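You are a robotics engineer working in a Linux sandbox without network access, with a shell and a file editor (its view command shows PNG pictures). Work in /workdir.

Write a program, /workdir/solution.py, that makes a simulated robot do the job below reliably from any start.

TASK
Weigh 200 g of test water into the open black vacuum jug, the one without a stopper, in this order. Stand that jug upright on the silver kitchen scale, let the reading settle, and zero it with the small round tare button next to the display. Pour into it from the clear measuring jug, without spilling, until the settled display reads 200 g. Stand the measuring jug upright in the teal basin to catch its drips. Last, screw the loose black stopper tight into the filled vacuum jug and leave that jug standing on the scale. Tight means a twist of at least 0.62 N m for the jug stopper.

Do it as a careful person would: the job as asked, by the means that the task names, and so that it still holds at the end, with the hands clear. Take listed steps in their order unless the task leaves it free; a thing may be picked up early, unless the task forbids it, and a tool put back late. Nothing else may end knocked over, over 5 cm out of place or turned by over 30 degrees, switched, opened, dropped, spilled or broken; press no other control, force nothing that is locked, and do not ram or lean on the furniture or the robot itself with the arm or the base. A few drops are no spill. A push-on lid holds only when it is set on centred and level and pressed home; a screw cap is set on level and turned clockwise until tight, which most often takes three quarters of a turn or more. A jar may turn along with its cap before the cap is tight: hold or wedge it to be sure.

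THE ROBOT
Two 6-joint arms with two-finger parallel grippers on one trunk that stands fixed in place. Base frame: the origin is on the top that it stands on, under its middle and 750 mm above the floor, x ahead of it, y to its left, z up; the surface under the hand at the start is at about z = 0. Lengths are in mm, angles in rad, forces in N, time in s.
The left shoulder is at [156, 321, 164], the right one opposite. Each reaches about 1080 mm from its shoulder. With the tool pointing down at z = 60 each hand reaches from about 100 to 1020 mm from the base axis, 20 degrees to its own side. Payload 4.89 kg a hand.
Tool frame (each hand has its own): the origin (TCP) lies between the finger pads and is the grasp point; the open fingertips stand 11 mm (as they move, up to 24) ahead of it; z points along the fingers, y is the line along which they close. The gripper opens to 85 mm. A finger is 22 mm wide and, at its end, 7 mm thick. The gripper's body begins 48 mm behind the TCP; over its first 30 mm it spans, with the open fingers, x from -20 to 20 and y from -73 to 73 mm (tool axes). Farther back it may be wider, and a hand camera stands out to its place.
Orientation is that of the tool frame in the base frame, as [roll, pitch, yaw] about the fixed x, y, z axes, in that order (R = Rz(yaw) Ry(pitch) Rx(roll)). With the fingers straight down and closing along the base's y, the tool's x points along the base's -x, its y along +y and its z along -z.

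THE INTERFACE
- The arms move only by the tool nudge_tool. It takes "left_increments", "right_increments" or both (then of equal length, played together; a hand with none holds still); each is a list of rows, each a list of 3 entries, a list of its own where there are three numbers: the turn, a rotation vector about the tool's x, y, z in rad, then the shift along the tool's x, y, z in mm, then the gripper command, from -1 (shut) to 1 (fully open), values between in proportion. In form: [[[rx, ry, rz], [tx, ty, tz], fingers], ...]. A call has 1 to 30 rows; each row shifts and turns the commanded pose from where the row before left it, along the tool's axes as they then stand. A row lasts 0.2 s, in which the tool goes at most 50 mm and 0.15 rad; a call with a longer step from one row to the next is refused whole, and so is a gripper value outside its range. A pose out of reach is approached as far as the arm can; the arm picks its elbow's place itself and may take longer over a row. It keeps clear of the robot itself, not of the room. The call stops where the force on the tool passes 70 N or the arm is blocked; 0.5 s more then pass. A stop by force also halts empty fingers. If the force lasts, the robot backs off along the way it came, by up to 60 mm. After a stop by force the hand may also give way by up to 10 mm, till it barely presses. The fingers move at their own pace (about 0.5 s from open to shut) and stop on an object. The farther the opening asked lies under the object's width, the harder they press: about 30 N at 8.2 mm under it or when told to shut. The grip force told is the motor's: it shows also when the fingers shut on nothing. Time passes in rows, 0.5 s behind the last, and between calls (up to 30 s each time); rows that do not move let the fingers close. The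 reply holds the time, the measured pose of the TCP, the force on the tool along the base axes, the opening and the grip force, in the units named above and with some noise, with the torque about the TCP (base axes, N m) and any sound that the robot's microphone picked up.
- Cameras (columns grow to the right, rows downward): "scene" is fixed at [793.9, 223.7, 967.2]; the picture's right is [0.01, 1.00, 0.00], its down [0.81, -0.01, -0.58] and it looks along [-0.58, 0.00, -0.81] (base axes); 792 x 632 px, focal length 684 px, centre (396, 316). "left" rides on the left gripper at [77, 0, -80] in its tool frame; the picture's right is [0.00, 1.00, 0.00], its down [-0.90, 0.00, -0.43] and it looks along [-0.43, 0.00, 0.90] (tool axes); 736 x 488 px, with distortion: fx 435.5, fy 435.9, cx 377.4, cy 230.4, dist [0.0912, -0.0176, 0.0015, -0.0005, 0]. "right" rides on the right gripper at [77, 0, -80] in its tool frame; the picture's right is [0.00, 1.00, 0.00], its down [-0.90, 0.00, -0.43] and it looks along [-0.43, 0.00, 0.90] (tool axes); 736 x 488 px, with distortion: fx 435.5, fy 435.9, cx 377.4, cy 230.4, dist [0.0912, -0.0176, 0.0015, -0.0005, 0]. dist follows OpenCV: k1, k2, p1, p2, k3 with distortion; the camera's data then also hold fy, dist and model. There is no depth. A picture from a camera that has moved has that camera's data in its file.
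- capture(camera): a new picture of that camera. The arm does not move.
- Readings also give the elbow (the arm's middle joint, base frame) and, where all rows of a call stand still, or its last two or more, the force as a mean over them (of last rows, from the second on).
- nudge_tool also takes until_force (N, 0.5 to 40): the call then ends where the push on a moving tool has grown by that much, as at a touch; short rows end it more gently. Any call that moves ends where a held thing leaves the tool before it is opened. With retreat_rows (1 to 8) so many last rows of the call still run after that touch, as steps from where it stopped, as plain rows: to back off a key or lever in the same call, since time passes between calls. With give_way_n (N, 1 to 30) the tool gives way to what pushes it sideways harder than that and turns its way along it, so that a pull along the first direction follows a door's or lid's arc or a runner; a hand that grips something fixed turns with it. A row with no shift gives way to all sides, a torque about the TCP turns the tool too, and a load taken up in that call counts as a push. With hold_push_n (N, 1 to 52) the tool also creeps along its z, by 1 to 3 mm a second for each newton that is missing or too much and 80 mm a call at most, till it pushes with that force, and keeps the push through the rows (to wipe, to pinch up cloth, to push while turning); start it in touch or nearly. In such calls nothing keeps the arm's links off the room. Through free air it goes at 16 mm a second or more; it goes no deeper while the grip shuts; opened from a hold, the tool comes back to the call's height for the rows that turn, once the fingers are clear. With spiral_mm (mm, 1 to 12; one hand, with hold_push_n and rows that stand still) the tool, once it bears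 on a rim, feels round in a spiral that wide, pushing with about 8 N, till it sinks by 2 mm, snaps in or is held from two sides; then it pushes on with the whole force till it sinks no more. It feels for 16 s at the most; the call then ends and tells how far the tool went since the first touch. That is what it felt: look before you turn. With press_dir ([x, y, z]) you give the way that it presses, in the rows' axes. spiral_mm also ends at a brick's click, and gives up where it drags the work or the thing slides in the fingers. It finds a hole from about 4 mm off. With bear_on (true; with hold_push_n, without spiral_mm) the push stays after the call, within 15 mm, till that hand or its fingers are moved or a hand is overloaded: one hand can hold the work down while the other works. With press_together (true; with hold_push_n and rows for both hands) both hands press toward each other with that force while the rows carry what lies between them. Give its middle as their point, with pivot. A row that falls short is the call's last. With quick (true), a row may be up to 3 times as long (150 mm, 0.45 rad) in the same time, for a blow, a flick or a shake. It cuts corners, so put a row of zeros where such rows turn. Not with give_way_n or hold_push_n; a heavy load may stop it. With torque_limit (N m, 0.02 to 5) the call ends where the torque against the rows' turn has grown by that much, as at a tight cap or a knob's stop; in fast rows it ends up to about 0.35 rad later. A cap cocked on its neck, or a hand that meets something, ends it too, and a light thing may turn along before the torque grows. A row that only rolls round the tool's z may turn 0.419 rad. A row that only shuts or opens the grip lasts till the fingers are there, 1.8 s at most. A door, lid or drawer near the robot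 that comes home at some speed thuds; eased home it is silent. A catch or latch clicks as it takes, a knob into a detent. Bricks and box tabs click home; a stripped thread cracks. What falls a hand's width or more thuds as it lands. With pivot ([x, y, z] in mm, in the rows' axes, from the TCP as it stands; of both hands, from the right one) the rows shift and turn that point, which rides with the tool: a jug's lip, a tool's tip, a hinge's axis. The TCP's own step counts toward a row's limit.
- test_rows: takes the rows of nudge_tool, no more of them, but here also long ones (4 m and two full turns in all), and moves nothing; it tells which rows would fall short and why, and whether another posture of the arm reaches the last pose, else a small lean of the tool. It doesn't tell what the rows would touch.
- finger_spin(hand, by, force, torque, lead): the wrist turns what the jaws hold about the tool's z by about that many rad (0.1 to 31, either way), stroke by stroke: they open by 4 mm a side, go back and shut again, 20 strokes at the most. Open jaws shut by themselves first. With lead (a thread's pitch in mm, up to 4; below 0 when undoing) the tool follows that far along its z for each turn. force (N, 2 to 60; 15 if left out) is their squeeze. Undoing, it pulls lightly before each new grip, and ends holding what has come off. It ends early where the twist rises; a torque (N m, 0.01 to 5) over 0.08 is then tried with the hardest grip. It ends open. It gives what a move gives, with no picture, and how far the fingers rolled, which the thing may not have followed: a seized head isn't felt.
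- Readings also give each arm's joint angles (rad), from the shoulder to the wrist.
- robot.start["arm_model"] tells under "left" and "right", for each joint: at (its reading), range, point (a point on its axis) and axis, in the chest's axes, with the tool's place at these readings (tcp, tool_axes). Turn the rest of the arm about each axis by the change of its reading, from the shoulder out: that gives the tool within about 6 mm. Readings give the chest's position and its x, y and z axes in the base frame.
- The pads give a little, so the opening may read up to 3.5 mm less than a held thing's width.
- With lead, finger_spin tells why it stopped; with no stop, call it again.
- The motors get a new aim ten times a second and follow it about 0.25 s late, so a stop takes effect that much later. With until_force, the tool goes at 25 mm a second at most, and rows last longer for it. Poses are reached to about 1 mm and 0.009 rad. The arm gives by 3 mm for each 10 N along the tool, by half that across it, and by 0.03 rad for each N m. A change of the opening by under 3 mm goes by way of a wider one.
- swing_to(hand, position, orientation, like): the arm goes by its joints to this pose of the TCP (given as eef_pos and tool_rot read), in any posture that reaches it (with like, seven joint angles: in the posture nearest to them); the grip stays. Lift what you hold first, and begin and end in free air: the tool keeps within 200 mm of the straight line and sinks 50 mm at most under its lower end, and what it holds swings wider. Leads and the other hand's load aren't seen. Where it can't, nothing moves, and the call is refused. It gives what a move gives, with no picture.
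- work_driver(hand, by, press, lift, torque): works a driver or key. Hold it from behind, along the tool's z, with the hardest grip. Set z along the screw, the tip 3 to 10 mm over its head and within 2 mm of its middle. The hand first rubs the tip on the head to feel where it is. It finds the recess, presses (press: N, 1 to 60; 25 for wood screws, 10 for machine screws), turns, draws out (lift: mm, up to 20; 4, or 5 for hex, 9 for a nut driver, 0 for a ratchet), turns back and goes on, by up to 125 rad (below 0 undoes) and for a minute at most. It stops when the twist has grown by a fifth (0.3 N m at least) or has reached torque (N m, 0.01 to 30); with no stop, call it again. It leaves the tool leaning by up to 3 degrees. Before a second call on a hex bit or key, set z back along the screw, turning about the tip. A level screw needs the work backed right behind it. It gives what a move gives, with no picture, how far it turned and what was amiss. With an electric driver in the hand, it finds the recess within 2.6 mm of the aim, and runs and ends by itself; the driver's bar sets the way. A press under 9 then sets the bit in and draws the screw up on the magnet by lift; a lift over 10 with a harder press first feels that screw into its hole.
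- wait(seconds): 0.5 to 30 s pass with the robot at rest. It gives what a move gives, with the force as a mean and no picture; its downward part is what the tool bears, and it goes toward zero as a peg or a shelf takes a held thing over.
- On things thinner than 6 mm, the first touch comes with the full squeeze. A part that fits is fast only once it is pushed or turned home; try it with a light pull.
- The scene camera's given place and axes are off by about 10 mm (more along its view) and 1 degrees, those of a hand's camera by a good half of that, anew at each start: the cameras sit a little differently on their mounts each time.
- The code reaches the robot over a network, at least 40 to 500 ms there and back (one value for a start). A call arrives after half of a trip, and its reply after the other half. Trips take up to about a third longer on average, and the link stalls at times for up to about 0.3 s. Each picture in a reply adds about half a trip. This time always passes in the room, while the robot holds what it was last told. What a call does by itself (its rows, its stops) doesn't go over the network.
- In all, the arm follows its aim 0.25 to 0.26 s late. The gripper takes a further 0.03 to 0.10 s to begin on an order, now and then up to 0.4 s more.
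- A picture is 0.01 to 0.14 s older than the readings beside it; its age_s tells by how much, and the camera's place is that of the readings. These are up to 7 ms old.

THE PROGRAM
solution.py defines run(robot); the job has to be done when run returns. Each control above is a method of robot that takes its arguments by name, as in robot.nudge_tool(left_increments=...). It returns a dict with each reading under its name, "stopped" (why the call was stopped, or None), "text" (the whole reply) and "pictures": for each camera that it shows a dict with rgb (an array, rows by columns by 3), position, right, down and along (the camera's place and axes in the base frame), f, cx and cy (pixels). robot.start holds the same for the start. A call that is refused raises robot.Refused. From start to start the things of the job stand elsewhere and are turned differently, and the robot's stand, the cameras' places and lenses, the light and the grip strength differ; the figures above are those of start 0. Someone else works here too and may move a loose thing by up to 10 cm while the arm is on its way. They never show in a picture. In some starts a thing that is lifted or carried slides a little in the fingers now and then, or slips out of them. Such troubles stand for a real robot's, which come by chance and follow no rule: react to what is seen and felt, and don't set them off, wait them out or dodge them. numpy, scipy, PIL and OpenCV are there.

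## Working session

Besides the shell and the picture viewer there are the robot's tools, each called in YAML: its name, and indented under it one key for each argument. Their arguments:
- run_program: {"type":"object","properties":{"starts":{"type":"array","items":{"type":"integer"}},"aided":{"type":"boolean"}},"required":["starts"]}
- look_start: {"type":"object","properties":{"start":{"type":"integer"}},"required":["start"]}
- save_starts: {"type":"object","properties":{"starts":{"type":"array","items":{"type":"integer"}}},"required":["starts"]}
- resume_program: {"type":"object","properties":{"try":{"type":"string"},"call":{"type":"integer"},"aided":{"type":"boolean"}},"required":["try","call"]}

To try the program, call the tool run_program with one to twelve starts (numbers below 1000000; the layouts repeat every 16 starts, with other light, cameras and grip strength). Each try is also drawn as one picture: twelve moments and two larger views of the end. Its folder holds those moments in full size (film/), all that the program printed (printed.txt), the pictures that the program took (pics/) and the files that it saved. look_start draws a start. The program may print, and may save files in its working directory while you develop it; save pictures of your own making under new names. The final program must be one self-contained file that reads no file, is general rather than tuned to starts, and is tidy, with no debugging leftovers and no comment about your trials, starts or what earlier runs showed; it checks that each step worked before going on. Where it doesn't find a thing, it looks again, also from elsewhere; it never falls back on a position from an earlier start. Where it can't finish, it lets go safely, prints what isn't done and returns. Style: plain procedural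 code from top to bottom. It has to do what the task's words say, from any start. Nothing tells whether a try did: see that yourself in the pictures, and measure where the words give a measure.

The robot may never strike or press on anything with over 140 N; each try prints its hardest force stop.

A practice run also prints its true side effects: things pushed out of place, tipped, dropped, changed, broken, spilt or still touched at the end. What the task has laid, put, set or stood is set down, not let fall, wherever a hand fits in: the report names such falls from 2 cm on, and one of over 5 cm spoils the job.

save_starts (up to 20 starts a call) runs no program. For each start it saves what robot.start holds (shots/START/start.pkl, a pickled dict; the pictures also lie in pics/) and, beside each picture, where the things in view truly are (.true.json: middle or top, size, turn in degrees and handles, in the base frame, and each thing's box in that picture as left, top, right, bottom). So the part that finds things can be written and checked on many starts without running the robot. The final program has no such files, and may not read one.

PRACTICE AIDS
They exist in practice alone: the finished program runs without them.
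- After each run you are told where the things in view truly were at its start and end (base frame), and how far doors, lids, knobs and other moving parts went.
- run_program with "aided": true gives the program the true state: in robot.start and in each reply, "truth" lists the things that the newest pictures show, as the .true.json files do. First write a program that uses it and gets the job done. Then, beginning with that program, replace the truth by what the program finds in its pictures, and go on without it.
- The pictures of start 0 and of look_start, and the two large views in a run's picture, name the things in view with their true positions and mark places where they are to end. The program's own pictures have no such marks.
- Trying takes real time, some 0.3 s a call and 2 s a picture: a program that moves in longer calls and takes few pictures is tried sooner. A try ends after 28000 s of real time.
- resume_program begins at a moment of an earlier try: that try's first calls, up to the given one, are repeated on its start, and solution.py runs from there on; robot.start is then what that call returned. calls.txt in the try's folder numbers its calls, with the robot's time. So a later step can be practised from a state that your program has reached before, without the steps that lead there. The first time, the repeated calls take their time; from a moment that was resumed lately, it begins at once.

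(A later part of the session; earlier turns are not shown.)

View /workdir/dev/a.png

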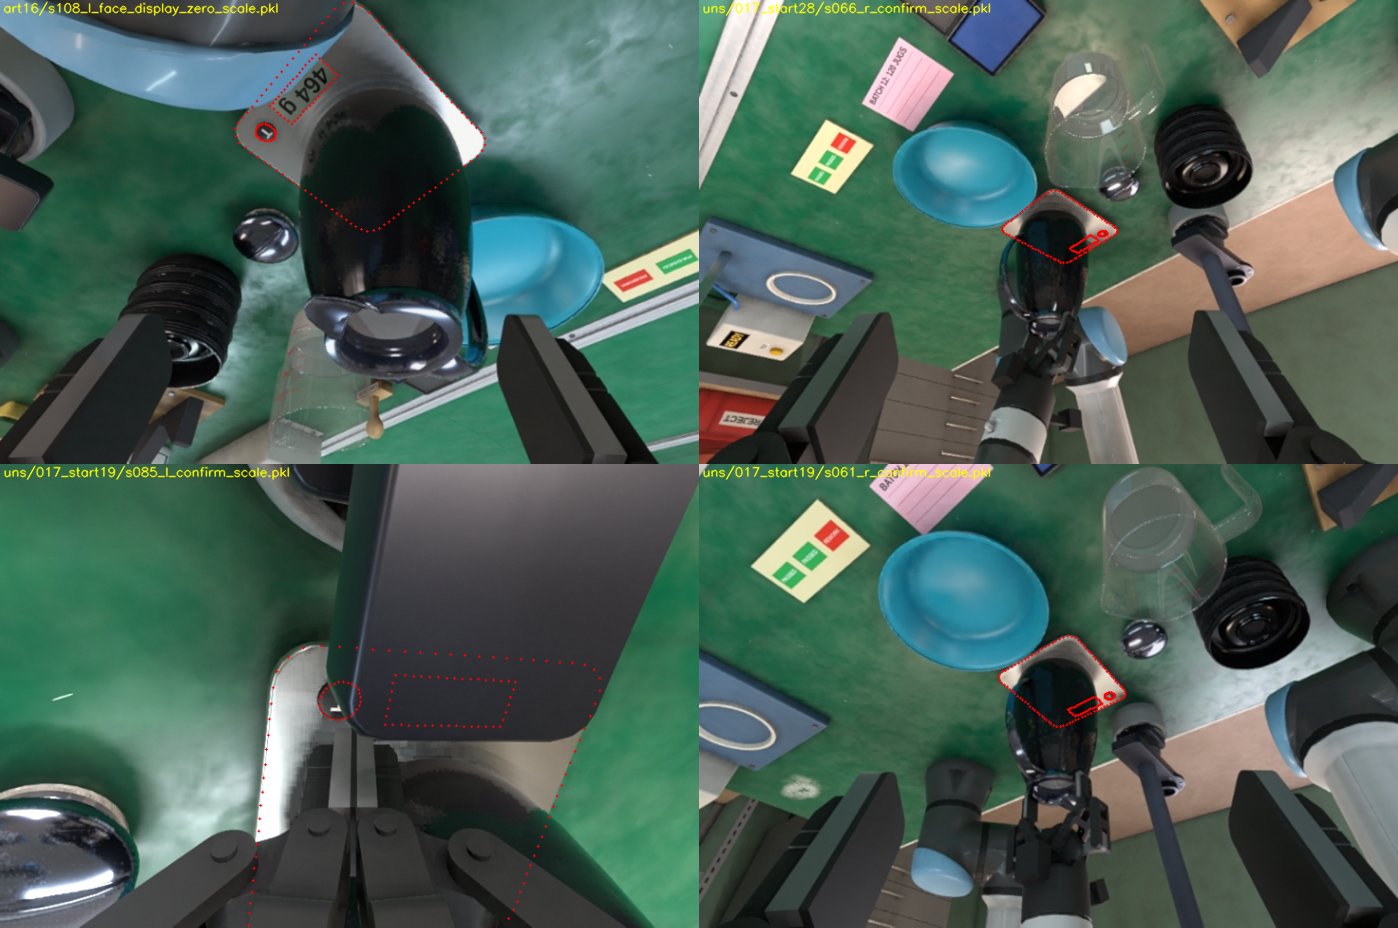

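```bash
cd /workdir; cat dev/exp9.py; sed -n 76,82p runs/017_start30/calls.txt; sed -n 15,26p runs/017_start30/log.txt | cut -c1-250; cat dev/why.py; cat dev/sub.py
```

```text
def experiment():
    import pickle
    rng = np.random.default_rng(int(abs(bot.aim['left'][0][0])))
    for hand in REST: get_ready(hand)
    out = []; shown = 0
    def rows_for(hand, poses):
        last, rows = bot.aim[hand], []
        for pose in poses:
            rows.append([turn_vector(last[1].T @ pose[1]).tolist(), (last[1].T @ (pose[0] - last[0])).tolist(), 1.0]); last = pose
        return rows
    for idle, pose, hand in [("right", (REST["right"], tool_axes(pi)), "left"), ("right", (np.array([330., -240, 470]), tool_axes(pi)), "left"),
                             ("right", (np.array([330., -50, 330]), tool_axes(pi / 2, 0.3, -pi / 2)), "left")]:
        move(idle, pose); trim(idle, pose)
        for k in range(45):
            aim = (np.array([rng.uniform(30, 560), rng.uniform(-330, 30), rng.uniform(100, 520)]), tool_axes(pi + rng.uniform(-1.5, 1.5), rng.uniform(0, 0.5), rng.uniform(-pi, pi)))
            mid = (np.array([rng.uniform(150, 500), 220, aim[0][2]]), aim[1])
            ch = turn_vector(aim[1] @ bot.aim[hand][1].T)
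            poses = [mid] + [(p, aim[1]) for p in np.linspace(mid[0], aim[0], 30)[1:]]
            t = _time.time(); r = bot.robot.test_rows(**{hand + "_increments": rows_for(hand, poses)})
            if shown < 6: print('%.1fs' % (_time.time() - t), {k: v for k, v in r.items() if k != 'truth'}); shown += 1
            out.append(dict(hand=hand, poses=poses, text=r['text'], q=joint_angles(hand), other=joint_angles(idle), other_pose=bot.aim[idle], start=bot.aim[hand]))
    pickle.dump(out, open('tests.pkl', 'wb'))
STEPS = [("x", experiment)]; TRIES = 1
76 156.4 s capture
77 158.1 s nudge_tool
78 163.6 s nudge_tool
79 164.7 s wait
80 166.3 s nudge_tool
81 171.3 s nudge_tool
82 172.3 s wait
59 133s place scale locate<confirm<stand_jug_on_scale 1 15.0 [ 143.7 -101.3    0.     0.1] q 0.45 err [-1.3  0.7  0.   0.1] LOW
62 137s touch left set_down<stand_jug_on_scale [235.6 -46.6 219. ] short by [ 0.43 -0.44 18.5 ] [ 0.1 -0.6 -2.9]
66 141s place jug locate<confirm<stand_jug_on_scale 1 15.0 [235.7 -45.2  18.    0.1] q 0.41 err [1.7 1.8 0.  0.1] 
71 153s place scale locate<face_display<zero_scale 1 130.0 [ 144.9 -100.7    0.    -0.2] q 0.57 err [-0.1  1.3  0.  -0.2] 
72 153s grams 464 tilt 0.00 real 0.00 ocr [0.97 0.97 0.13]
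74 155s grams 464 tilt 0.00 real 0.00 ocr [0.97 0.97 0.13]
76 156s grams 464 tilt 0.00 real 0.00 ocr [0.97 0.97 0.13]
77 158s shut left zero_scale 0.0 [0.5 0.1 0.7]
77 158s    room zero_scale 60 10
77 158s    room travel<zero_scale 14 10
Trying to zero the scale: the left arm fell short.
88 181s place scale locate<face_display<zero_scale 1 130.0 [ 144.5 -100.6    0.    -0.2] q 0.56 err [-0.5  1.4  0.  -0.2] 
# explain the limiting clearance of each tight roomiest() choice in the kinematic stand-in
import sys; sys.path.insert(0,'/workdir/dev')
from fake import *
def explain(G):
    g=type('N',(),G); bot=G['bot']; rec=[]
    def clearance(hand, poses, room, load=None, angles=None, other=None):
        angles = G['joint_angles'](hand) if angles is None else angles
        if other is None:
            idle = "right" if hand == "left" else "left"
            other = np.vstack([G['arm_balls'](idle, G['joint_angles'](idle)), G['hand_balls'](idle, bot.aim[idle])])
        best=(np.inf,)
        for i,pose in enumerate(poses):
            angles = G['posture'](hand, pose, angles)
            if angles is None: rec.append((-1000,'unreach',i,len(poses))); return -1000.0
            arm = G['arm_balls'](hand, angles); balls = np.vstack([arm, G['hand_balls'](hand, pose, load)]); wrist = arm
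            corner = np.linalg.norm(np.maximum((wrist[:, :3] - (370, 415, 410)) * (-1, -1, 1), 0), axis=1) - wrist[:, 3]
            d,j=room.query(balls[:, :3]); d=d-balls[:,3]; d[0]*=3; k=d.argmin()
            c=[(d[k],'room ball%d'%k,i,len(poses),np.round(balls[k]),np.round(room.data[j[k]])),(corner.min(),'corner',i,len(poses))]
            if len(other):
                A=np.linalg.norm(balls[:,None,:3]-other[None,:,:3],axis=2)-balls[:,3:]-other[:,3]-15; a,b=np.unravel_index(A.argmin(),A.shape)
                c.append((A[a,b],'arm ball%d vs %d'%(a,b),i,len(poses),np.round(balls[a]),np.round(other[b])))
            best=min([best]+c,key=lambda x:x[0])
        rec.append(best); return best[0]
    G['clearance']=clearance
    old=G['roomiest']; who=G['who']
    def roomiest(options,rate,enough=15.0,least=-4.0):
        del rec[:]
        try: return old(options,rate,enough,least)
        finally:
            b=max(rec,key=lambda x:x[0]) if rec else (99,)
            if b[0]<enough: print('WHY',who(1)[9:],'%.0f'%b[0],*b[1:])
    G['roomiest']=roomiest
for k in map(int,sys.argv[1:]):
    G,out=load(k); F=Fake(G,k); stub(G,F); explain(G); G['TRIES']=1
    G['run'](F); sys.stdout=out
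    print('==',k,{n:np.round(p,1).tolist() for n,p in G['bot'].places.items()}); print(''.join(l for l in open('log.txt') if l.startswith(('WHY','Try','Trace','ONE'))))
def sub(path, old, new):
    s=open(path).read(); assert s.count(old)==1,(s.count(old),old); open(path,'w').write(s.replace(old,new))
A,B,C='/workdir/src/a_motion.py','/workdir/src/b_vision.py','/workdir/src/c_job.py'
```

```bash
cd /workdir; python3 dev/why.py 14 3 11 | cut -c1-260; grep -h "OFF" runs/017_start30/log.txt | head -3 | cut -c1-700
```

```text
== 14 {'jug': [235.0, -47.0, 18.0, 0.0], 'measure': [432.0, -58.0, 4.0, -1.6], 'basin': [432.0, -70.0, 0.0, 0.0], 'stopper': [235.0, -47.0, 202.5, 5.1], 'stack': [212.0, -350.0, 0.0, 0.0], 'scale': [145.0, -102.0, 0.0, 0.0]}
WHY travel<try_travel 11 arm ball31 vs 4 5 7 [ 128. -171.  383.   21.] [  56. -281.  376.   85.]
WHY zero_scale 9 room ball39 6 7 [144. -66. 111.  21.] [173. -58. 111.]
WHY travel<zero_scale 9 arm ball35 vs 6 11 12 [ 138. -151.  468.   40.] [  64. -280.  482.   85.]
WHY travel<face_display 12 arm ball35 vs 6 0 13 [ 141. -149.  473.   40.] [  64. -280.  482.   85.]

== 3 {'jug': [197.0, 53.0, 18.0, 0.0], 'measure': [401.0, 60.0, 4.0, -1.6], 'basin': [401.0, 48.0, 0.0, 0.0], 'stopper': [197.0, 53.0, 202.5, 5.1], 'stack': [174.0, -250.0, 0.0, 0.0], 'scale': [107.0, -2.0, 0.0, 0.0]}
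WHY travel<try_travel 12 room ball0 17 23 [  50. -282.  164.   85.] [ 115. -261.  107.]
WHY travel<rest 11 room ball0 10 23 [  50. -282.  164.   85.] [ 115. -261.  107.]
WHY zero_scale 7 room ball29 6 7 [147. -18. 131.  21.] [159.   5. 122.]

== 11 {'jug': [199.0, 53.0, 18.0, 0.0], 'measure': [411.0, 21.0, 4.0, -1.6], 'basin': [411.0, 9.0, 0.0, 0.0], 'stopper': [199.0, 53.0, 202.5, 5.1], 'stack': [176.0, -250.0, 0.0, 0.0], 'scale': [109.0, -2.0, 0.0, 0.0]}
WHY travel<try_travel -13 room ball0 11 12 [101. 288. 164.  85.] [177. 309. 150.]
WHY travel<try_travel -81 room ball0 15 16 [122. 297. 164.  85.] [177. 309. 150.]
WHY travel<stand_jug_on_scale 10 room ball0 19 21 [ 93. 286. 164.  85.] [177. 309. 150.]
WHY travel<rest 15 room ball0 10 23 [  50. -282.  164.   85.] [ 117. -261.  107.]
WHY zero_scale 7 room ball29 6 7 [149. -18. 131.  21.] [161.   5. 122.]
WHY travel<turn_measure 12 room ball0 5 19 [  52. -282.  164.   85.] [ 117. -261.  107.]
```

```bash
cd /workdir; for s in 24 21; do echo "== $s"; awk '/grams/ && $6>40 {printf "%s %s g%s t%s r%s | ", $1,$2,$4,$6,$8} /load measure re_aim/ {printf "(c%s q%s tr%s) ", $7,$9,$NF}' runs/017_start$s/log.txt | fold -w 4000; echo; done
```

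```text
== 24
(c0.8 q0.60 tr48) 179 352s g0 t49.50 r49.41 | (c0.9 q0.59 tr51) 183 358s g0 t52.00 r51.94 | (c4.9 q0.59 tr53) 187 363s g0 t48.00 r48.12 | (c0.3 q0.61 tr48) 191 369s g0 t50.50 r50.24 | (c0.2 q0.60 tr50) 195 374s g0 t53.00 r52.53 | (c0.3 q0.60 tr52) 199 379s g7 t55.50 r55.22 | (c0.3 q0.60 tr55) 203 385s g39 t58.00 r57.92 | 205 387s g49 t58.00 r57.92 | (c0.6 q0.60 tr58) 209 392s g86 t60.50 r60.27 | 211 394s g98 t60.50 r60.27 | 213 396s g104 t60.50 r60.27 | (c0.9 q0.60 tr60) 217 402s g139 t63.00 r62.84 | 219 403s g148 t63.00 r62.84 | 221 405s g154 t63.00 r62.84 | 223 407s g160 t63.00 r62.84 | 225 409s g164 t63.00 r62.84 | 227 410s g168 t63.00 r62.84 | 229 412s g169 t63.00 r62.84 | (c1.0 q0.59 tr62) 233 417s g175 t63.89 r63.65 | 235 419s g177 t63.89 r63.65 | (c1.6 q0.60 tr63) 239 424s g180 t64.54 r64.56 | 241 426s g184 t64.54 r64.56 | 243 427s g187 t64.54 r64.56 | 245 429s g188 t64.54 r64.56 | (c1.3 q0.59 tr64) 249 433s g190 t64.89 r64.56 | 251 435s g190 t64.89 r64.56 | (c0.7 q0.59 tr64) 255 440s g194 t65.17 r65.02 | 257 441s g196 t65.17 r65.02 | 259 443s g198 t65.17 r65.02 | 261 445s g199 t65.17 r65.02 | 263 448s g200 t62.17 r62.04 | 265 449s g200 t62.17 r62.04 | 267 451s g200 t62.17 r62.04 | 
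== 21
(c0.5 q0.60 tr49) 232 574s g0 t49.50 r49.53 | (c1.7 q0.60 tr51) 236 581s g0 t52.00 r52.00 | (c2.6 q0.59 tr53) 240 587s g0 t48.00 r48.13 | (c0.9 q0.61 tr49) 244 595s g0 t50.50 r50.42 | (c0.5 q0.59 tr52) 248 602s g0 t53.00 r53.12 | (c0.5 q0.59 tr54) 252 609s g0 t55.50 r55.52 | (c11.7 q0.58 tr55) 256 616s g0 t51.50 r51.76 | (c0.6 q0.58 tr53) 260 622s g12 t54.00 r54.06 | (c0.3 q0.58 tr56) 264 629s g51 t56.50 r56.46 | 266 632s g65 t56.50 r56.46 | 268 634s g72 t56.50 r56.46 | (c0.6 q0.60 tr58) 272 642s g110 t59.00 r59.04 | 274 644s g120 t59.00 r59.04 | 276 647s g129 t59.00 r59.04 | 278 650s g134 t59.00 r59.04 | (c0.8 q0.59 tr61) 282 656s g154 t60.89 r61.05 | 284 659s g160 t60.89 r61.05 | 286 662s g164 t60.89 r61.05 | 288 664s g166 t60.89 r61.05 | (c3.3 q0.59 tr63) 292 671s g165 t56.89 r57.24 | (c1.8 q0.59 tr58) 296 677s g165 t57.89 r57.93 | (c0.5 q0.59 tr59) 300 684s g165 t58.89 r59.25 | (c0.6 q0.59 tr60) 304 690s g165 t59.89 r60.11 | (c2.5 q0.60 tr61) 308 696s g165 t60.89 r61.02 | (c0.6 q0.59 tr62) 312 702s g169 t61.89 r62.23 | 314 704s g173 t61.89 r62.23 | 316 707s g175 t61.89 r62.23 | (c0.4 q0.59 tr63) 320 713s g180 t62.60 r62.74 | 322 716s g182 t62.60 r62.74 | 324 719s g184 t62.60 r62.74 | 326 721s g184 t62.60 r62.74 | (c0.5 q0.59 tr64) 330 728s g188 t63.06 r62.91 | 332 730s g190 t63.06 r63.03 | 334 733s g192 t63.06 r63.03 | 336 736s g192 t63.06 r63.03 | (c0.5 q0.59 tr64) 340 741s g195 t63.29 r63.55 | 342 744s g197 t63.29 r63.49 | 344 746s g198 t63.29 r63.49 | 346 749s g200 t63.29 r63.49 | 348 752s g201 t60.29 r60.51 | 350 755s g201 t60.29 r60.51 | 352 758s g201 t60.29 r60.51 | 
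```

```bash
cd /workdir; for s in 17 31; do echo "== $s"; awk '/grams/ && $6>40 {printf "%s g%s t%s r%s | ", $2,$4,$6,$8} /load measure re_aim/ {printf "(c%s) ", $7}' runs/017_start$s/log.txt | cut -c1-3300; echo; done; grep -h "load measure re_aim" runs/017_start31/log.txt | head -24 | cut -c1-150
```

```text
== 17
(c0.2) 295s g0 t49.50 r49.40 | (c0.1) 301s g0 t52.00 r51.98 | (c3.9) 306s g0 t48.00 r48.13 | (c3.3) 310s g0 t47.00 r47.35 | (c0.3) 315s g0 t49.50 r49.47 | (c1.0) 321s g0 t52.00 r51.93 | (c1.5) 326s g4 t54.50 r54.45 | (c1.0) 331s g35 t57.00 r56.86 | 333s g45 t57.00 r56.86 | (c0.6) 338s g86 t59.50 r59.33 | 340s g98 t59.50 r59.33 | 342s g104 t59.50 r59.33 | (c1.0) 348s g138 t62.00 r61.73 | 349s g148 t62.00 r61.73 | 351s g154 t62.00 r61.73 | 353s g159 t62.00 r61.73 | 354s g162 t62.00 r61.73 | (c1.0) 359s g173 t63.09 r63.05 | 361s g179 t63.09 r63.05 | 363s g183 t63.09 r63.05 | 364s g186 t63.09 r63.05 | 366s g188 t63.09 r63.05 | 368s g190 t63.09 r63.05 | 370s g191 t63.09 r63.05 | 371s g192 t63.09 r63.05 | (c1.7) 376s g189 t63.31 r63.05 | (c1.0) 380s g190 t63.63 r63.68 | (c0.6) 385s g193 t63.91 r63.68 | 386s g194 t63.91 r63.68 | 388s g195 t63.91 r63.68 | 390s g196 t63.91 r63.68 | 392s g197 t63.91 r63.68 | 393s g197 t63.91 r63.68 | (c3.3) 398s g197 t59.91 r59.76 | (c3.0) 404s g197 t55.91 r55.75 | (c0.9) 408s g197 t56.00 r55.75 | (c1.3) 412s g197 t56.09 r55.75 | (c0.8) 416s g197 t56.17 r56.04 | (c1.0) 421s g197 t56.26 r56.04 | (c1.0) 426s g197 t56.34 r56.33 | (c1.0) 430s g197 t56.43 r56.33 | (c1.0) 434s g197 t56.51 r56.33 | (c1.1) 439s g197 t56.60 r56.33 | (c1.6) 443s g197 t56.69 r56.61 | (c1.0) 447s g197 t56.77 r56.61 | (c1.0) 452s g197 t56.86 r56.96 | (c0.9) 456s g197 t56.94 r56.96 | (c1.1) 460s g197 t57.03 r56.96 | (c1.0) 465s g197 t57.11 r56.96 | (c1.0) 469s g197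 t57.20 r57.13 | (c0.9) 474s g197 t57.29 r57.13 | (c0.6) 478s g197 t57.37 r57.13 | (c0.9) 482s g197 t57.46 r57.47 | (c1.0) 487s g197 t57.54 r57.47 | (c1.4) 490s g197 t57.63 r57.47 | (c1.0) 495s g197 t57.71 r57.76 | (c0.8) 499s g197 t57.80 r57.76 | (c1.8) 503s g197 t57.89 r57.76 | (c1.2) 508s g197 t57.97 r57.93 | (c1.2) 512s g197 t58.06 r57.93 | (c1.0) 516s g197 t58.14 r57.93 | (c1.1) 520s g197 t58.23 r58.22 | (c0.4) 524s g197 t58.31 r58.22 | (c0.4) 528s g197 t58.40 r58.22 | (c0.4) 533s g197 t58.49 r58.56 | (c0.3) 537s g197 t58.57 r58.56 | (c0.6) 541s g197 t58.66 r58.73 | (c0.3) 545s g197 t58.74 r58.73 | (c0.7) 550s g197 t58.83 r58.73 | (c0.6) 554s g197 t58.91 r58.73 | (c0.5) 558s g197 t59.00 r59.02 | (c1.5) 563s g197 t59.09 r59.02 | (c1.3) 567s g197 t59.17 r59.30 | (c1.2) 571s g197 t59.26 r59.30 | (c0.7) 576s g197 t59.34 r59.30 | (c0.8) 580s g197 t59.43 r59.30 | (c0.8) 584s g197 t59.51 r59.93 | (c1.6) 589s g197 t59.60 r59.93 | (c0.5) 593s g197 t59.69 r59.93 | (c1.5) 598s g197 t59.77 r59.93 | (c0.5) 602s g197 t59.86 r59.93 | (c0.8) 606s g197 t59.94 r59.93 | (c0.4) 610s g197 t60.03 r59.93 | (c0.6) 615s g197 t60.11 r60.57 | (c2.0) 619s g197 t60.20 r60.57 | (c1.1) 623s g197 t60.29 r60.57 | (c1.0) 627s g197 t60.37 r60.57 | (c0.6) 631s g197 t60.46 r60.57 | (c0.7) 635s g197 t60.54 r60.57 | (c1.1) 640s g197 t60.63 r60.57 | (c0.9) 644s g197 t60.71 r61.14 | (c0.5) 648s g197 t60.80 r61.14 | (c1.5) 652s g197 t60.89 r61.14 | (c1.2) 656s g197 t60.97 r61.14 | (c1.0) 660s g197 t61.06 r61.14 | (c1.0) 664s g197 t61.14 r61.14 | (c1.1) 668s g197 t61.23 r61.65 | (c1.1) 672s g197 t61.31 r61.65 | (c1.6) 676s g197 t61.40 r61.65 | (c1.3) 809s g197 t47.09 r47.38 | (c1.6) 813s g197 t47.17 r47.38 | (c1.6) 818s g197 t47.26 r47.38 | (c1.3) 821s g197 t47.34 r47.38 | (c1.3) 825s g197 t47.43 r47.38 | (c1.4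) 830s g197 t4

== 31
(c1.4) 299s g0 t49.50 r49.61 | (c2.9) 304s g0 t47.00 r46.97 | (c2.3) 308s g0 t49.50 r49.55 | (c0.1) 313s g0 t52.00 r52.13 | (c1.8) 318s g3 t54.50 r54.65 | (c2.7) 322s g7 t50.50 r50.97 | (c2.8) 326s g6 t47.00 r47.17 | (c2.4) 330s g3 t49.50 r49.63 | (c3.2) 334s g7 t47.00 r47.23 | (c1.8) 339s g3 t49.50 r49.24 | (c0.1) 344s g3 t52.00 r51.87 | (c3.2) 349s g3 t48.00 r48.45 | (c0.3) 354s g3 t50.50 r50.57 | (c1.1) 359s g3 t53.00 r52.81 | (c0.3) 364s g10 t55.50 r55.44 | (c0.5) 369s g39 t58.00 r58.02 | 370s g48 t58.00 r58.02 | (c2.7) 374s g54 t54.00 r54.02 | (c3.1) 378s g54 t50.00 r50.19 | (c0.3) 383s g54 t52.50 r52.30 | (c0.6) 388s g54 t55.00 r55.00 | (c0.6) 392s g55 t57.50 r57.52 | (c3.5) 396s g57 t53.50 r53.61 | (c0.7) 401s g57 t56.00 r55.91 | (c0.2) 405s g69 t58.50 r58.43 | (c0.2) 410s g106 t61.00 r60.89 | 412s g117 t61.00 r60.89 | 413s g123 t61.00 r60.89 | (c1.8) 417s g156 t63.20 r63.18 | 419s g166 t63.20 r63.30 | 420s g172 t63.20 r63.30 | 422s g176 t63.20 r63.30 | 423s g179 t63.20 r63.30 | 424s g182 t63.20 r63.30 | 426s g183 t63.20 r63.30 | (c1.5) 429s g187 t63.69 r63.81 | 430s g190 t63.69 r63.81 | 432s g191 t63.69 r63.81 | 433s g192 t63.69 r63.81 | 435s g193 t63.69 r63.81 | 436s g194 t63.69 r63.81 | 437s g194 t63.69 r63.81 | (c2.6) 442s g194 t59.69 r59.91 | (c2.7) 446s g194 t55.69 r55.96 | (c1.7) 449s g194 t55.86 r55.96 | (c1.6) 453s g194 t56.03 r55.96 | (c0.1) 456s g194 t56.20 r56.30 | (c0.3) 459s g194 t56.37 r56.30 | (c0.2) 463s g194 t56.54 r56.87 | (c0.3) 466s g194 t56.71 r56.87 | (c0.1) 469s g194 t56.89 r56.87 | (c0.2) 473s g194 t57.06 r56.87 | (c0.2) 477s g194 t57.23 r57.50 | (c0.5) 480s g194 t57.40 r57.50 | (c0.6) 483s g194 t57.57 r57.50 | (c0.4) 487s g194 t57.74 r57.85 | (c0.1) 491s g194 t57.91 r57.85 | (c0.2) 494s g194 t58.09 r57.85 | (c0.3) 497s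 g194 t58.26 r58.36 | (c0.5) 501s g194 t58.43 r58.36 | (c1.0) 504s g194 t58.60 r58.36 | (c0.5) 508s g194 t58.77 r58.76 | (c0.4) 511s g194 t58.94 r58.76 | (c1.4) 515s g194 t59.11 r59.39 | (c0.2) 518s g194 t59.29 r59.39 | (c0.6) 522s g194 t59.46 r59.39 | (c0.2) 526s g194 t59.63 r59.39 | (c0.2) 529s g194 t59.80 r59.85 | (c0.5) 532s g194 t59.97 r59.85 | (c3.3) 536s g194 t55.97 r56.27 | (c1.2) 540s g194 t56.14 r56.27 | (c1.2) 543s g194 t56.31 r56.27 | (c3.4) 547s g194 t52.31 r52.67 | (c3.6) 551s g194 t48.31 r48.42 | (c1.0) 554s g194 t48.49 r48.42 | (c0.9) 558s g194 t48.66 r48.42 | (c1.1) 561s g194 t48.83 r48.99 | (c0.4) 565s g194 t49.00 r48.99 | (c1.0) 568s g194 t49.17 r48.99 | (c0.2) 572s g194 t49.34 r49.51 | (c0.9) 575s g194 t49.51 r49.51 | (c0.9) 578s g194 t49.69 r49.51 | (c0.9) 582s g194 t49.86 r49.85 | (c1.0) 585s g194 t50.03 r49.85 | (c0.9) 588s g194 t50.20 r49.85 | (c0.7) 591s g194 t50.37 r50.31 | (c0.6) 594s g194 t50.54 r50.60 | (c0.9) 598s g194 t50.71 r50.60 | (c0.7) 601s g194 t50.89 r51.00 | (c0.6) 604s g194 t51.06 r51.00 | (c0.6) 607s g194 t51.23 r51.00 | (c0.9) 611s g194 t51.40 r51.40 | (c0.7) 614s g194 t51.57 r51.40 | (c0.4) 618s g194 t51.74 r51.80 | (c0.9) 621s g194 t51.91 r51.80 | (c3.9) 736s g194 t47.00 r46.89 | (c0.7) 740s g194 t47.17 r46.89 | (c0.7) 744s g194 t47.34 r47.17 | (c0.9) 747s g194 t47.51 r47.57 | (c0.3) 750s g194 t47.69 r47.57 | (c1.1) 753s g194 t47.86 r47.57 | (c1.1) 757s g194 t48.03 r47.57 | (c0.6) 760s g194 t48.20 r48.26 | (c1.0) 764s g194 t48.37 r48.26 | (c1.1) 767s 

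152 295s load measure re_aim<dose<pour change 1.4 q 0.60 [-0.7 -0.4  1. ] 0.3 w 21.1 err [ 0.1  0.9 -0.5] tilt 47.0 true 48
156 299s load measure re_aim<dose<pour change 2.9 q 0.59 [-0.5 -1.   1.7] -0.3 w 21.1 err [-0.6 -1.2 -2.3] tilt 50.0 true 50
160 304s load measure re_aim<dose<pour change 2.3 q 0.60 [ 0.1  0.7 -1. ] 0.5 w 21.1 err [-0.9 -0.8 -2.4] tilt 47.0 true 47
164 308s load measure re_aim<dose<pour change 0.1 q 0.59 [0.  0.  0.1] 0.0 w 21.1 err [-0.3 -0.5 -2. ] tilt 49.6 true 50
168 313s load measure re_aim<dose<pour change 1.8 q 0.60 [ 0.9 -0.3 -0.3] -0.8 w 21.1 err [-0.5 -0.2 -1.6] tilt 52.1 true 53
172 318s load measure re_aim<dose<pour change 2.7 q 0.58 [ 0.9  1.1 -2.2] 0.0 w 21.1 err [ 0.4  0.8 -0.7] tilt 54.6 true 55
176 322s load measure re_aim<dose<pour change 2.8 q 0.58 [-1.1 -1.   2.3] 0.2 w 21.1 err [-0.2 -0.6 -2.5] tilt 50.8 true 51
180 326s load measure re_aim<dose<pour change 2.4 q 0.59 [ 1.   0.9 -1.8] -0.2 w 21.1 err [-0.3 -0.9 -2.6] tilt 47.2 true 48
184 330s load measure re_aim<dose<pour change 3.2 q 0.59 [ 1.3  0.9 -2.4] -0.4 w 21.1 err [0.6 0.4 0.1] tilt 50.0 true 50
188 334s load measure re_aim<dose<pour change 1.8 q 0.60 [-0.8 -0.3  1.2] 0.5 w 21.1 err [ 1.1  1.  -0.2] tilt 47.2 true 48
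192 339s load measure re_aim<dose<pour change 0.1 q 0.59 [-0.1 -0.   0. ] 0.0 w 21.1 err [ 0.8  0.6 -0.1] tilt 49.2 true 50
196 344s load measure re_aim<dose<pour change 3.2 q 0.59 [-0.2 -1.1  1.8] -0.5 w 21.1 err [-0.  -1.1 -2.1] tilt 52.3 true 52
200 349s load measure re_aim<dose<pour change 0.3 q 0.59 [-0.  -0.   0.2] 0.1 w 21.1 err [ 0.  -0.8 -2.2] tilt 48.5 true 48
204 354s load measure re_aim<dose<pour change 1.1 q 0.59 [-0.7  0.1  0.2] 0.6 w 21.1 err [-0.6 -0.9 -1.8] tilt 50.6 true 50
208 359s load measure re_aim<dose<pour change 0.3 q 0.60 [-0.1 -0.1  0.1] -0.0 w 21.1 err [-0.9 -0.2 -1.8] tilt 52.8 true 53
212 364s load measure re_aim<dose<pour change 0.5 q 0.58 [-0.1  0.1  0.3] 0.2 w 21.1 err [-0.6 -0.7 -1.9] tilt 55.4 true 55
218 370s load measure re_aim<dose<pour change 2.7 q 0.59 [-0.1  0.9 -1. ] 0.6 w 21.1 err [ 0.1  0.3 -0.8] tilt 57.4 true 58
222 374s load measure re_aim<dose<pour change 3.1 q 0.59 [ 0.2 -1.   1. ] -0.8 w 21.1 err [-0.9 -0.8 -1.5] tilt 54.8 true 54
226 378s load measure re_aim<dose<pour change 0.3 q 0.58 [0.1 0.1 0. ] 0.1 w 21.1 err [-0.1 -0.3 -1.5] tilt 50.2 true 50
230 383s load measure re_aim<dose<pour change 0.6 q 0.60 [-0.1  0.   0.4] 0.2 w 21.1 err [-0.4 -0.7 -2. ] tilt 52.3 true 52
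234 388s load measure re_aim<dose<pour change 0.6 q 0.59 [0.  0.1 0.2] 0.2 w 21.1 err [-0.7 -1.4 -1.4] tilt 55.0 true 55
238 392s load measure re_aim<dose<pour change 3.5 q 0.60 [-0.1  1.1 -1.3] 0.8 w 21.1 err [0.8 0.8 0.1] tilt 56.7 true 57
242 396s load measure re_aim<dose<pour change 0.7 q 0.59 [-0.2  0.1  0.4] 0.3 w 21.1 err [ 0.9  1.  -0.7] tilt 53.6 true 54
246 401s load measure re_aim<dose<pour change 0.2 q 0.59 [ 0. -0. -0.] -0.1 w 21.1 err [ 0.5  0.4 -0.6] tilt 55.9 true 56
```

```bash
cd /workdir; cat > dev/fit_flow.py <<'E'
import numpy as np,re
from scipy.optimize import least_squares
def data(run,lo,hi):
    T={int(l.split()[0]):(float(l.split()[1]),l.split()[3]) for l in open(f'/workdir/runs/{run}/calls.txt') if l[0].isdigit()}
    G=[(int(w[0]),int(w[3]),float(w[7])) for w in (l.split() for l in open(f'/workdir/runs/{run}/log.txt')) if len(w)>7 and w[2]=='grams' and lo<=int(w[0])<=hi]
    kt,kv=[T[G[0][0]][0]],[G[0][2]]
    for (a,_,ra),(b,_,rb) in zip(G,G[1:]):
        for c in range(a+1,b):
            if T[c][1]=='nudge_tool':
                dur=T[c][0]-T[c-1][0]
                rows=int(1.6*abs(rb-ra)/(.6 if rb>ra else .8))+1
                end=T[c][0]-0.5+0.1; kt+=[end-rows*.2,end]; kv+=[ra,rb]
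    kt.append(T[G[-1][0]][0]+1); kv.append(G[-1][2])
    return np.array(kt),np.array(kv),np.array([T[g[0]][0] for g in G]),np.array([g[1] for g in G])
D=[data('017_start24',195,267),data('017_start17',175,236),data('017_start21',260,288)]
def sim(p,t0,d,g0=0):
    a,b,k,n,tau,e0=p; t=np.arange(d[0][0],d[0][-1],.05); x=np.maximum(np.interp(t,d[0],d[1])-t0,0); eq=a*x+b*x*x; g=s=g0; o=[]
    for e in eq:
        g+=.05*k*(max(e-g-e0*0,0)/10)**n; s+=(g-s)*min(1,.05/tau); o.append(s)
    return np.interp(d[2],t,o)
if __name__=='__main__':
    for d in D: print(np.c_[d[2],d[3]][[0,-1]].tolist())
    f=lambda x:np.concatenate([sim(x[:6],x[6+i],d,d[3][0])-d[3] for i,d in enumerate(D)])
    r=least_squares(f,[20,0,1.3,1.5,.6,0,54,53.5,52.5],loss='soft_l1',diff_step=1e-3); print(r.x.round(3)); print(f(r.x).round(1))
E
python3 dev/fit_flow.py
```

```text
[[374.2, 0.0], [451.7, 200.0]]
[[326.2, 4.0], [388.3, 195.0]]
[[623.1, 12.0], [664.8, 166.0]]
[27.351 -0.804  2.308  0.79   0.274  2.238 54.554 53.482 52.777]
[ 0.  -0.5 -2.7 -0.2  0.4  0.2  2.9 -1.5 -1.4  0.1 -0.3 -0.3 -1.4 -0.6
  0.1  0.8  5.3  4.2  3.2  3.4  2.9  3.1  1.4  0.6 -0.7 -1.2 -2.1 -2.1
 -2.1  0.   1.3  3.2 -0.1  0.4  3.6 -0.6 -1.5 -0.1  0.1  0.9  1.8  0.
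 -0.7 -1.5 -2.1 -3.1 -3.5 -4.2 -0.9  1.2  1.4  0.8  0.1  0.  -1.4  0.2
  3.3 -1.4  0.  -0.8 -0.4 -1.1  0.8  1.7  2.6]/workdir/dev/fit_flow.py:19: RuntimeWarning: divide by zero encountered in scalar power
  g+=.05*k*(max(e-g-e0*0,0)/10)**n; s+=(g-s)*min(1,.05/tau); o.append(s)
/workdir/dev/fit_flow.py:19: RuntimeWarning: invalid value encountered in scalar subtract
  g+=.05*k*(max(e-g-e0*0,0)/10)**n; s+=(g-s)*min(1,.05/tau); o.append(s)
```

```bash
cd /workdir; for s in 24 21; do echo "== $s"; sed -n '/load measure stand_measure/,$p' runs/017_start$s/log.txt | cut -c1-230; done
```

```text
== 24
274 469s load measure stand_measure_in_basin change 4.7 q 0.56 [-0.7  1.2 -1. ] 1.4 w 21.2 err [-0.1  0.9  0.4] tilt 1.2 true 0
282 484s touch right set_down<stand_measure_in_basin [419.3 -36.4 126.5] short by [-0.14  0.51 17.59] [ 0.3  0.2 -2.3]
286 488s place measure locate<confirm<stand_measure_in_basin 1 15.0 [419.3  41.9   4.  -88.9] q 0.36 err [-0.7 -0.1  0.   1.1] 
295 510s place jug locate<find<insert_stopper 2 130.0 [221.7  53.2  18.    1.9] q 0.38 err [-0.3  0.5  0.   0.9] 
301 525s place stopper locate<find<take_stopper 2 130.0 [ 209.7 -110.3    0.     0. ] q 0.62 err [-0.3 -0.3  0.   0. ] 
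305 531s place stopper locate<confirm<take_stopper 1 15.0 [ 209.4 -110.     0.     0. ] q 0.70 err [-0.6  0.   0.   0. ] 
316 546s shut right grip<take_stopper<insert_stopper 71.0 [-0.3  0.1  0.4]
319 548s load stopper take_stopper<insert_stopper change 4.7 q 0.79 [2.  0.2 2. ] -4.6 w 71.0 err [-1.1 -0.1 -0.3] tilt 4.6 true 0
323 557s place jug locate<confirm<insert_stopper 1 15.0 [221.2  52.8  18.    2.6] q 0.38 err [-0.8  0.1  0.   1.6] 
324 557s load stopper insert_stopper change 2.2 q 0.59 [-0.6  0.6 -0.4] 2.7 w 71.0 err [ 0.1 -1.2 -0.2] tilt 0.2 true 4
332 571s touch right insert_stopper [220.3  54.5 239.2] short by [-1.11 -0.49  7.39] [-0.6 -1.4  0.6]
349 610s shut right grip<hold_handle<screw_stopper_tight 16.4 [0.3 0.4 1.7]
351 612s place jug locate<confirm<screw_stopper_tight 1 15.0 [220.8  56.5  18.    3.4] q 0.29 err [0.8 3.2 0.  1.4] 
356 620s shut left grip<screw_stopper_tight 70.2 [-4.4  0.8  4.3]
357 623s turn q7 2.14 [  0.52   0.15 -12.1 ] [2.  3.4 7.8] [0.05 0.05 0.08] R [2.  0.4 0.8] [-0.01 -0.01 -0.12] lim 0.80
358 626s turn q7 1.50 [  1.42  -0.45 -12.5 ] [ 4.5 -0.3  7.1] [0.04 0.15 0.08] R [ 0.5 -0.6 -0.1] [-0.08 -0.01 -0.12] lim 0.77
359 629s turn q7 0.86 [  1.72  -1.55 -12.9 ] [ 5.2 -3.5  8.8] [-0.05 -0.09  0.08] R [-1.4 -0.3  1.3] [-0.08  0.05 -0.14] lim 0.77
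360 632s turn q7 0.22 [  1.12  -2.05 -13.3 ] [ 2.1 -6.   9.3] [ 0.01 -0.02  0.13] R [-2.   0.9  1.2] [-0.2   0.06 -0.22] lim 0.77
361 634s turn q7 -0.43 [  0.62  -1.75 -13.5 ] [-1.9 -8.6  8.7] [-0.08 -0.11  0.01] R [0.3 1.9 0.2] [-0.3   0.12 -0.2 ] lim 0.72
362 637s turn q7 -1.07 [ -0.58  -0.95 -13.8 ] [-4.5 -4.3  7.4] [-0.2  -0.15  0.08] R [ 2.2  0.8 -0.9] [-0.23  0.17 -0.15] lim 0.84
373 657s shut left grip<screw_stopper_tight 70.7 [-0.7  0.3  3.8]
374 660s turn q7 2.13 [  0.02  -0.35 -13.6 ] [-5.6  2.3  6.9] [0.09 0.05 0.09] R [ 3.4 -0.4 -0.4] [-0.15  0.02 -0.03] lim 0.85
375 663s turn q7 1.50 [ -0.58  -0.15 -14.  ] [-6.3  2.3  6.8] [0.03 0.16 0.06] R [ 4.2 -0.8 -0.8] [-0.15  0.04 -0.04] lim 0.76
376 665s turn q7 0.86 [ -0.68   0.35 -14.4 ] [-6.8  2.8  9.9] [0.19 0.13 0.07] R [ 4.   0.6 -0.8] [-0.16  0.04 -0.02] lim 0.79
377 665s    STOP follow<screw_stroke<screw_stopper_tight stopped in row 7 (left hand): the torque grew by the amount asked; the commanded pose is now the measured one
377 668s    OFF screw_stroke<screw_stopper_tight 10 [221.   57.5 235.4] [221.   57.5 235.4] [ 0.81 -0.25  0.    2.08  1.83  1.57  0.46] ["left joints allow a turn about the tool's z of: [3.491, -2.443]", 'stopped in row 7 (left ha
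377 668s turn q7 0.46 [  0.22   0.95 -14.6 ] [ 0.5 -0.5 -0.5] [-0.1   0.   -0.26] R [1.3 1.8 0.1] [-0.14 -0.01  0.15] lim 0.78
387 688s place jug locate<confirm<screw_stopper_tight 1 15.0 [222.6  57.4  18.   -2.9] q 0.32 err [ 0.6 -0.2  0.  -0.9] 
The job is done.
388 690s end
== 21
359 777s load measure stand_measure_in_basin change 29.5 q 0.59 [-0.4 -0.4  0.9] -9.0 w 21.6 err [-0.6  1.7 -0.9] tilt 9.3 true 10
366 794s touch right set_down<stand_measure_in_basin [460.6 -24.5 134.3] short by [ 0.65 -0.27 16.69] [-0.6 -1.5 -1.3]
370 800s place measure locate<confirm<stand_measure_in_basin 1 15.0 [460.4  56.9   4.  -90.3] q 0.45 err [-0.6 -1.1  0.  -0.3] 
379 825s place jug locate<find<insert_stopper 2 130.0 [262.   71.8  18.    1.4] q 0.38 err [-1.   1.2  0.   0.4] 
385 841s place stopper locate<find<take_stopper 2 130.0 [249.9 -91.9   0.    0. ] q 0.65 err [-0.1 -0.9  0.   0. ] 
389 848s place stopper locate<confirm<take_stopper 1 15.0 [250.  -90.9   0.    0. ] q 0.75 err [0.  0.1 0.  0. ] 
397 864s shut right grip<take_stopper<insert_stopper 70.9 [-1.1 -0.3  2.4]
400 868s load stopper take_stopper<insert_stopper change 3.5 q 0.77 [ 2.9 -0.  -0.3] -3.9 w 70.9 err [-1.1 -0.6  0.3] tilt 3.8 true 0
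404 878s place jug locate<confirm<insert_stopper 1 15.0 [261.4  71.4  18.    2. ] q 0.38 err [-1.6  0.7  0.   1. ] 
405 878s load stopper insert_stopper change 3.1 q 0.56 [-2.1  1.3  1.4] 1.1 w 70.9 err [-1.4 -0.1 -0.3] tilt 1.1 true 4
410 891s touch right insert_stopper [263.1  72.3 239.5] short by [0.37 0.11 8.44] [-0.1  0.9  1.2]
424 932s shut right grip<hold_handle<screw_stopper_tight 16.1 [1.4 0.7 0.1]
426 933s place jug locate<confirm<screw_stopper_tight 1 15.0 [264.2  73.9  18.    2.6] q 0.30 err [1.2 2.5 0.  0.6] 
431 944s shut left grip<screw_stopper_tight 70.8 [-4.3 -0.3  1.7]
432 947s turn q7 2.02 [ -0.74  -0.26 -11.3 ] [-0.8  1.4  7.1] [-0.16 -0.02  0.03] R [ 1.4  1.6 -0.2] [-0.02  0.03  0.  ] lim 0.83
433 950s turn q7 1.38 [ -0.14  -0.76 -11.9 ] [-1.6  2.   7.9] [-0.16 -0.05  0.04] R [1.8 0.  1. ] [-0.06 -0.06  0.08] lim 0.82
434 953s turn q7 0.74 [  0.26  -1.56 -12.1 ] [-1.4  0.2  7.2] [-0.22 -0.03  0.07] R [ 1.3  0.6 -0.5] [ 0.   -0.12 -0.02] lim 0.81
435 956s turn q7 0.09 [  0.06  -2.06 -12.5 ] [ 0.7 -2.   8.9] [0.09 0.09 0.07] R [0.5 0.2 0.6] [ 0.1  -0.06 -0.11] lim 0.78
436 959s turn q7 -0.54 [ -0.54  -2.06 -12.8 ] [-2.7 -4.   7.4] [-0.01  0.28  0.09] R [0.5 0.7 0.7] [ 0.02  0.02 -0.13] lim 0.78
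437 962s turn q7 -1.18 [ -1.34  -1.96 -13.2 ] [-2.9 -2.1  9.8] [-0.08  0.01  0.06] R [2.3 1.1 0.3] [-0.21  0.04 -0.05] lim 0.76
446 983s shut left grip<screw_stopper_tight 70.6 [-3.4 -1.2  3. ]
447 986s turn q7 2.02 [ -1.04  -0.66 -13.2 ] [-3.5 -1.1  5.1] [0.   0.03 0.06] R [2.  0.9 0.7] [-0.03  0.01 -0.1 ] lim 0.84
448 989s turn q7 1.37 [ -0.84  -0.46 -13.4 ] [-4.3 -0.3  8.9] [0.03 0.05 0.06] R [ 2.8  0.2 -0.4] [-0.05 -0.03 -0.11] lim 0.79
449 992s turn q7 0.73 [ -0.84  -0.56 -13.8 ] [-4.3  0.9  8.9] [-0.05  0.17  0.07] R [ 2.5 -0.3 -0.1] [ 0.01  0.01 -0.11] lim 0.79
450 992s    STOP follow<screw_stroke<screw_stopper_tight stopped in row 7 (left hand): the torque grew by the amount asked; the commanded pose is now the measured one
450 995s    OFF screw_stroke<screw_stopper_tight 10 [264.   73.6 235.8] [264.   73.6 235.8] [ 0.7  -0.24  0.    2.06  1.82  1.57  0.38] ["left joints allow a turn about the tool's z of: [3.316, -2.618]", 'stopped in row 7 (left ha
450 995s turn q7 0.38 [ -0.24  -0.26 -14.2 ] [-0.5 -0.1  0.2] [ 0.01 -0.02 -0.09] R [ 0.1  1.5 -0.3] [0.09 0.02 0.02] lim 0.78
460 1018s place jug locate<confirm<screw_stopper_tight 1 15.0 [264.1  74.1  18.   -1.2] q 0.36 err [ 0.1  1.1  0.  -1.2] 
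The job is done.
461 1021s end
```

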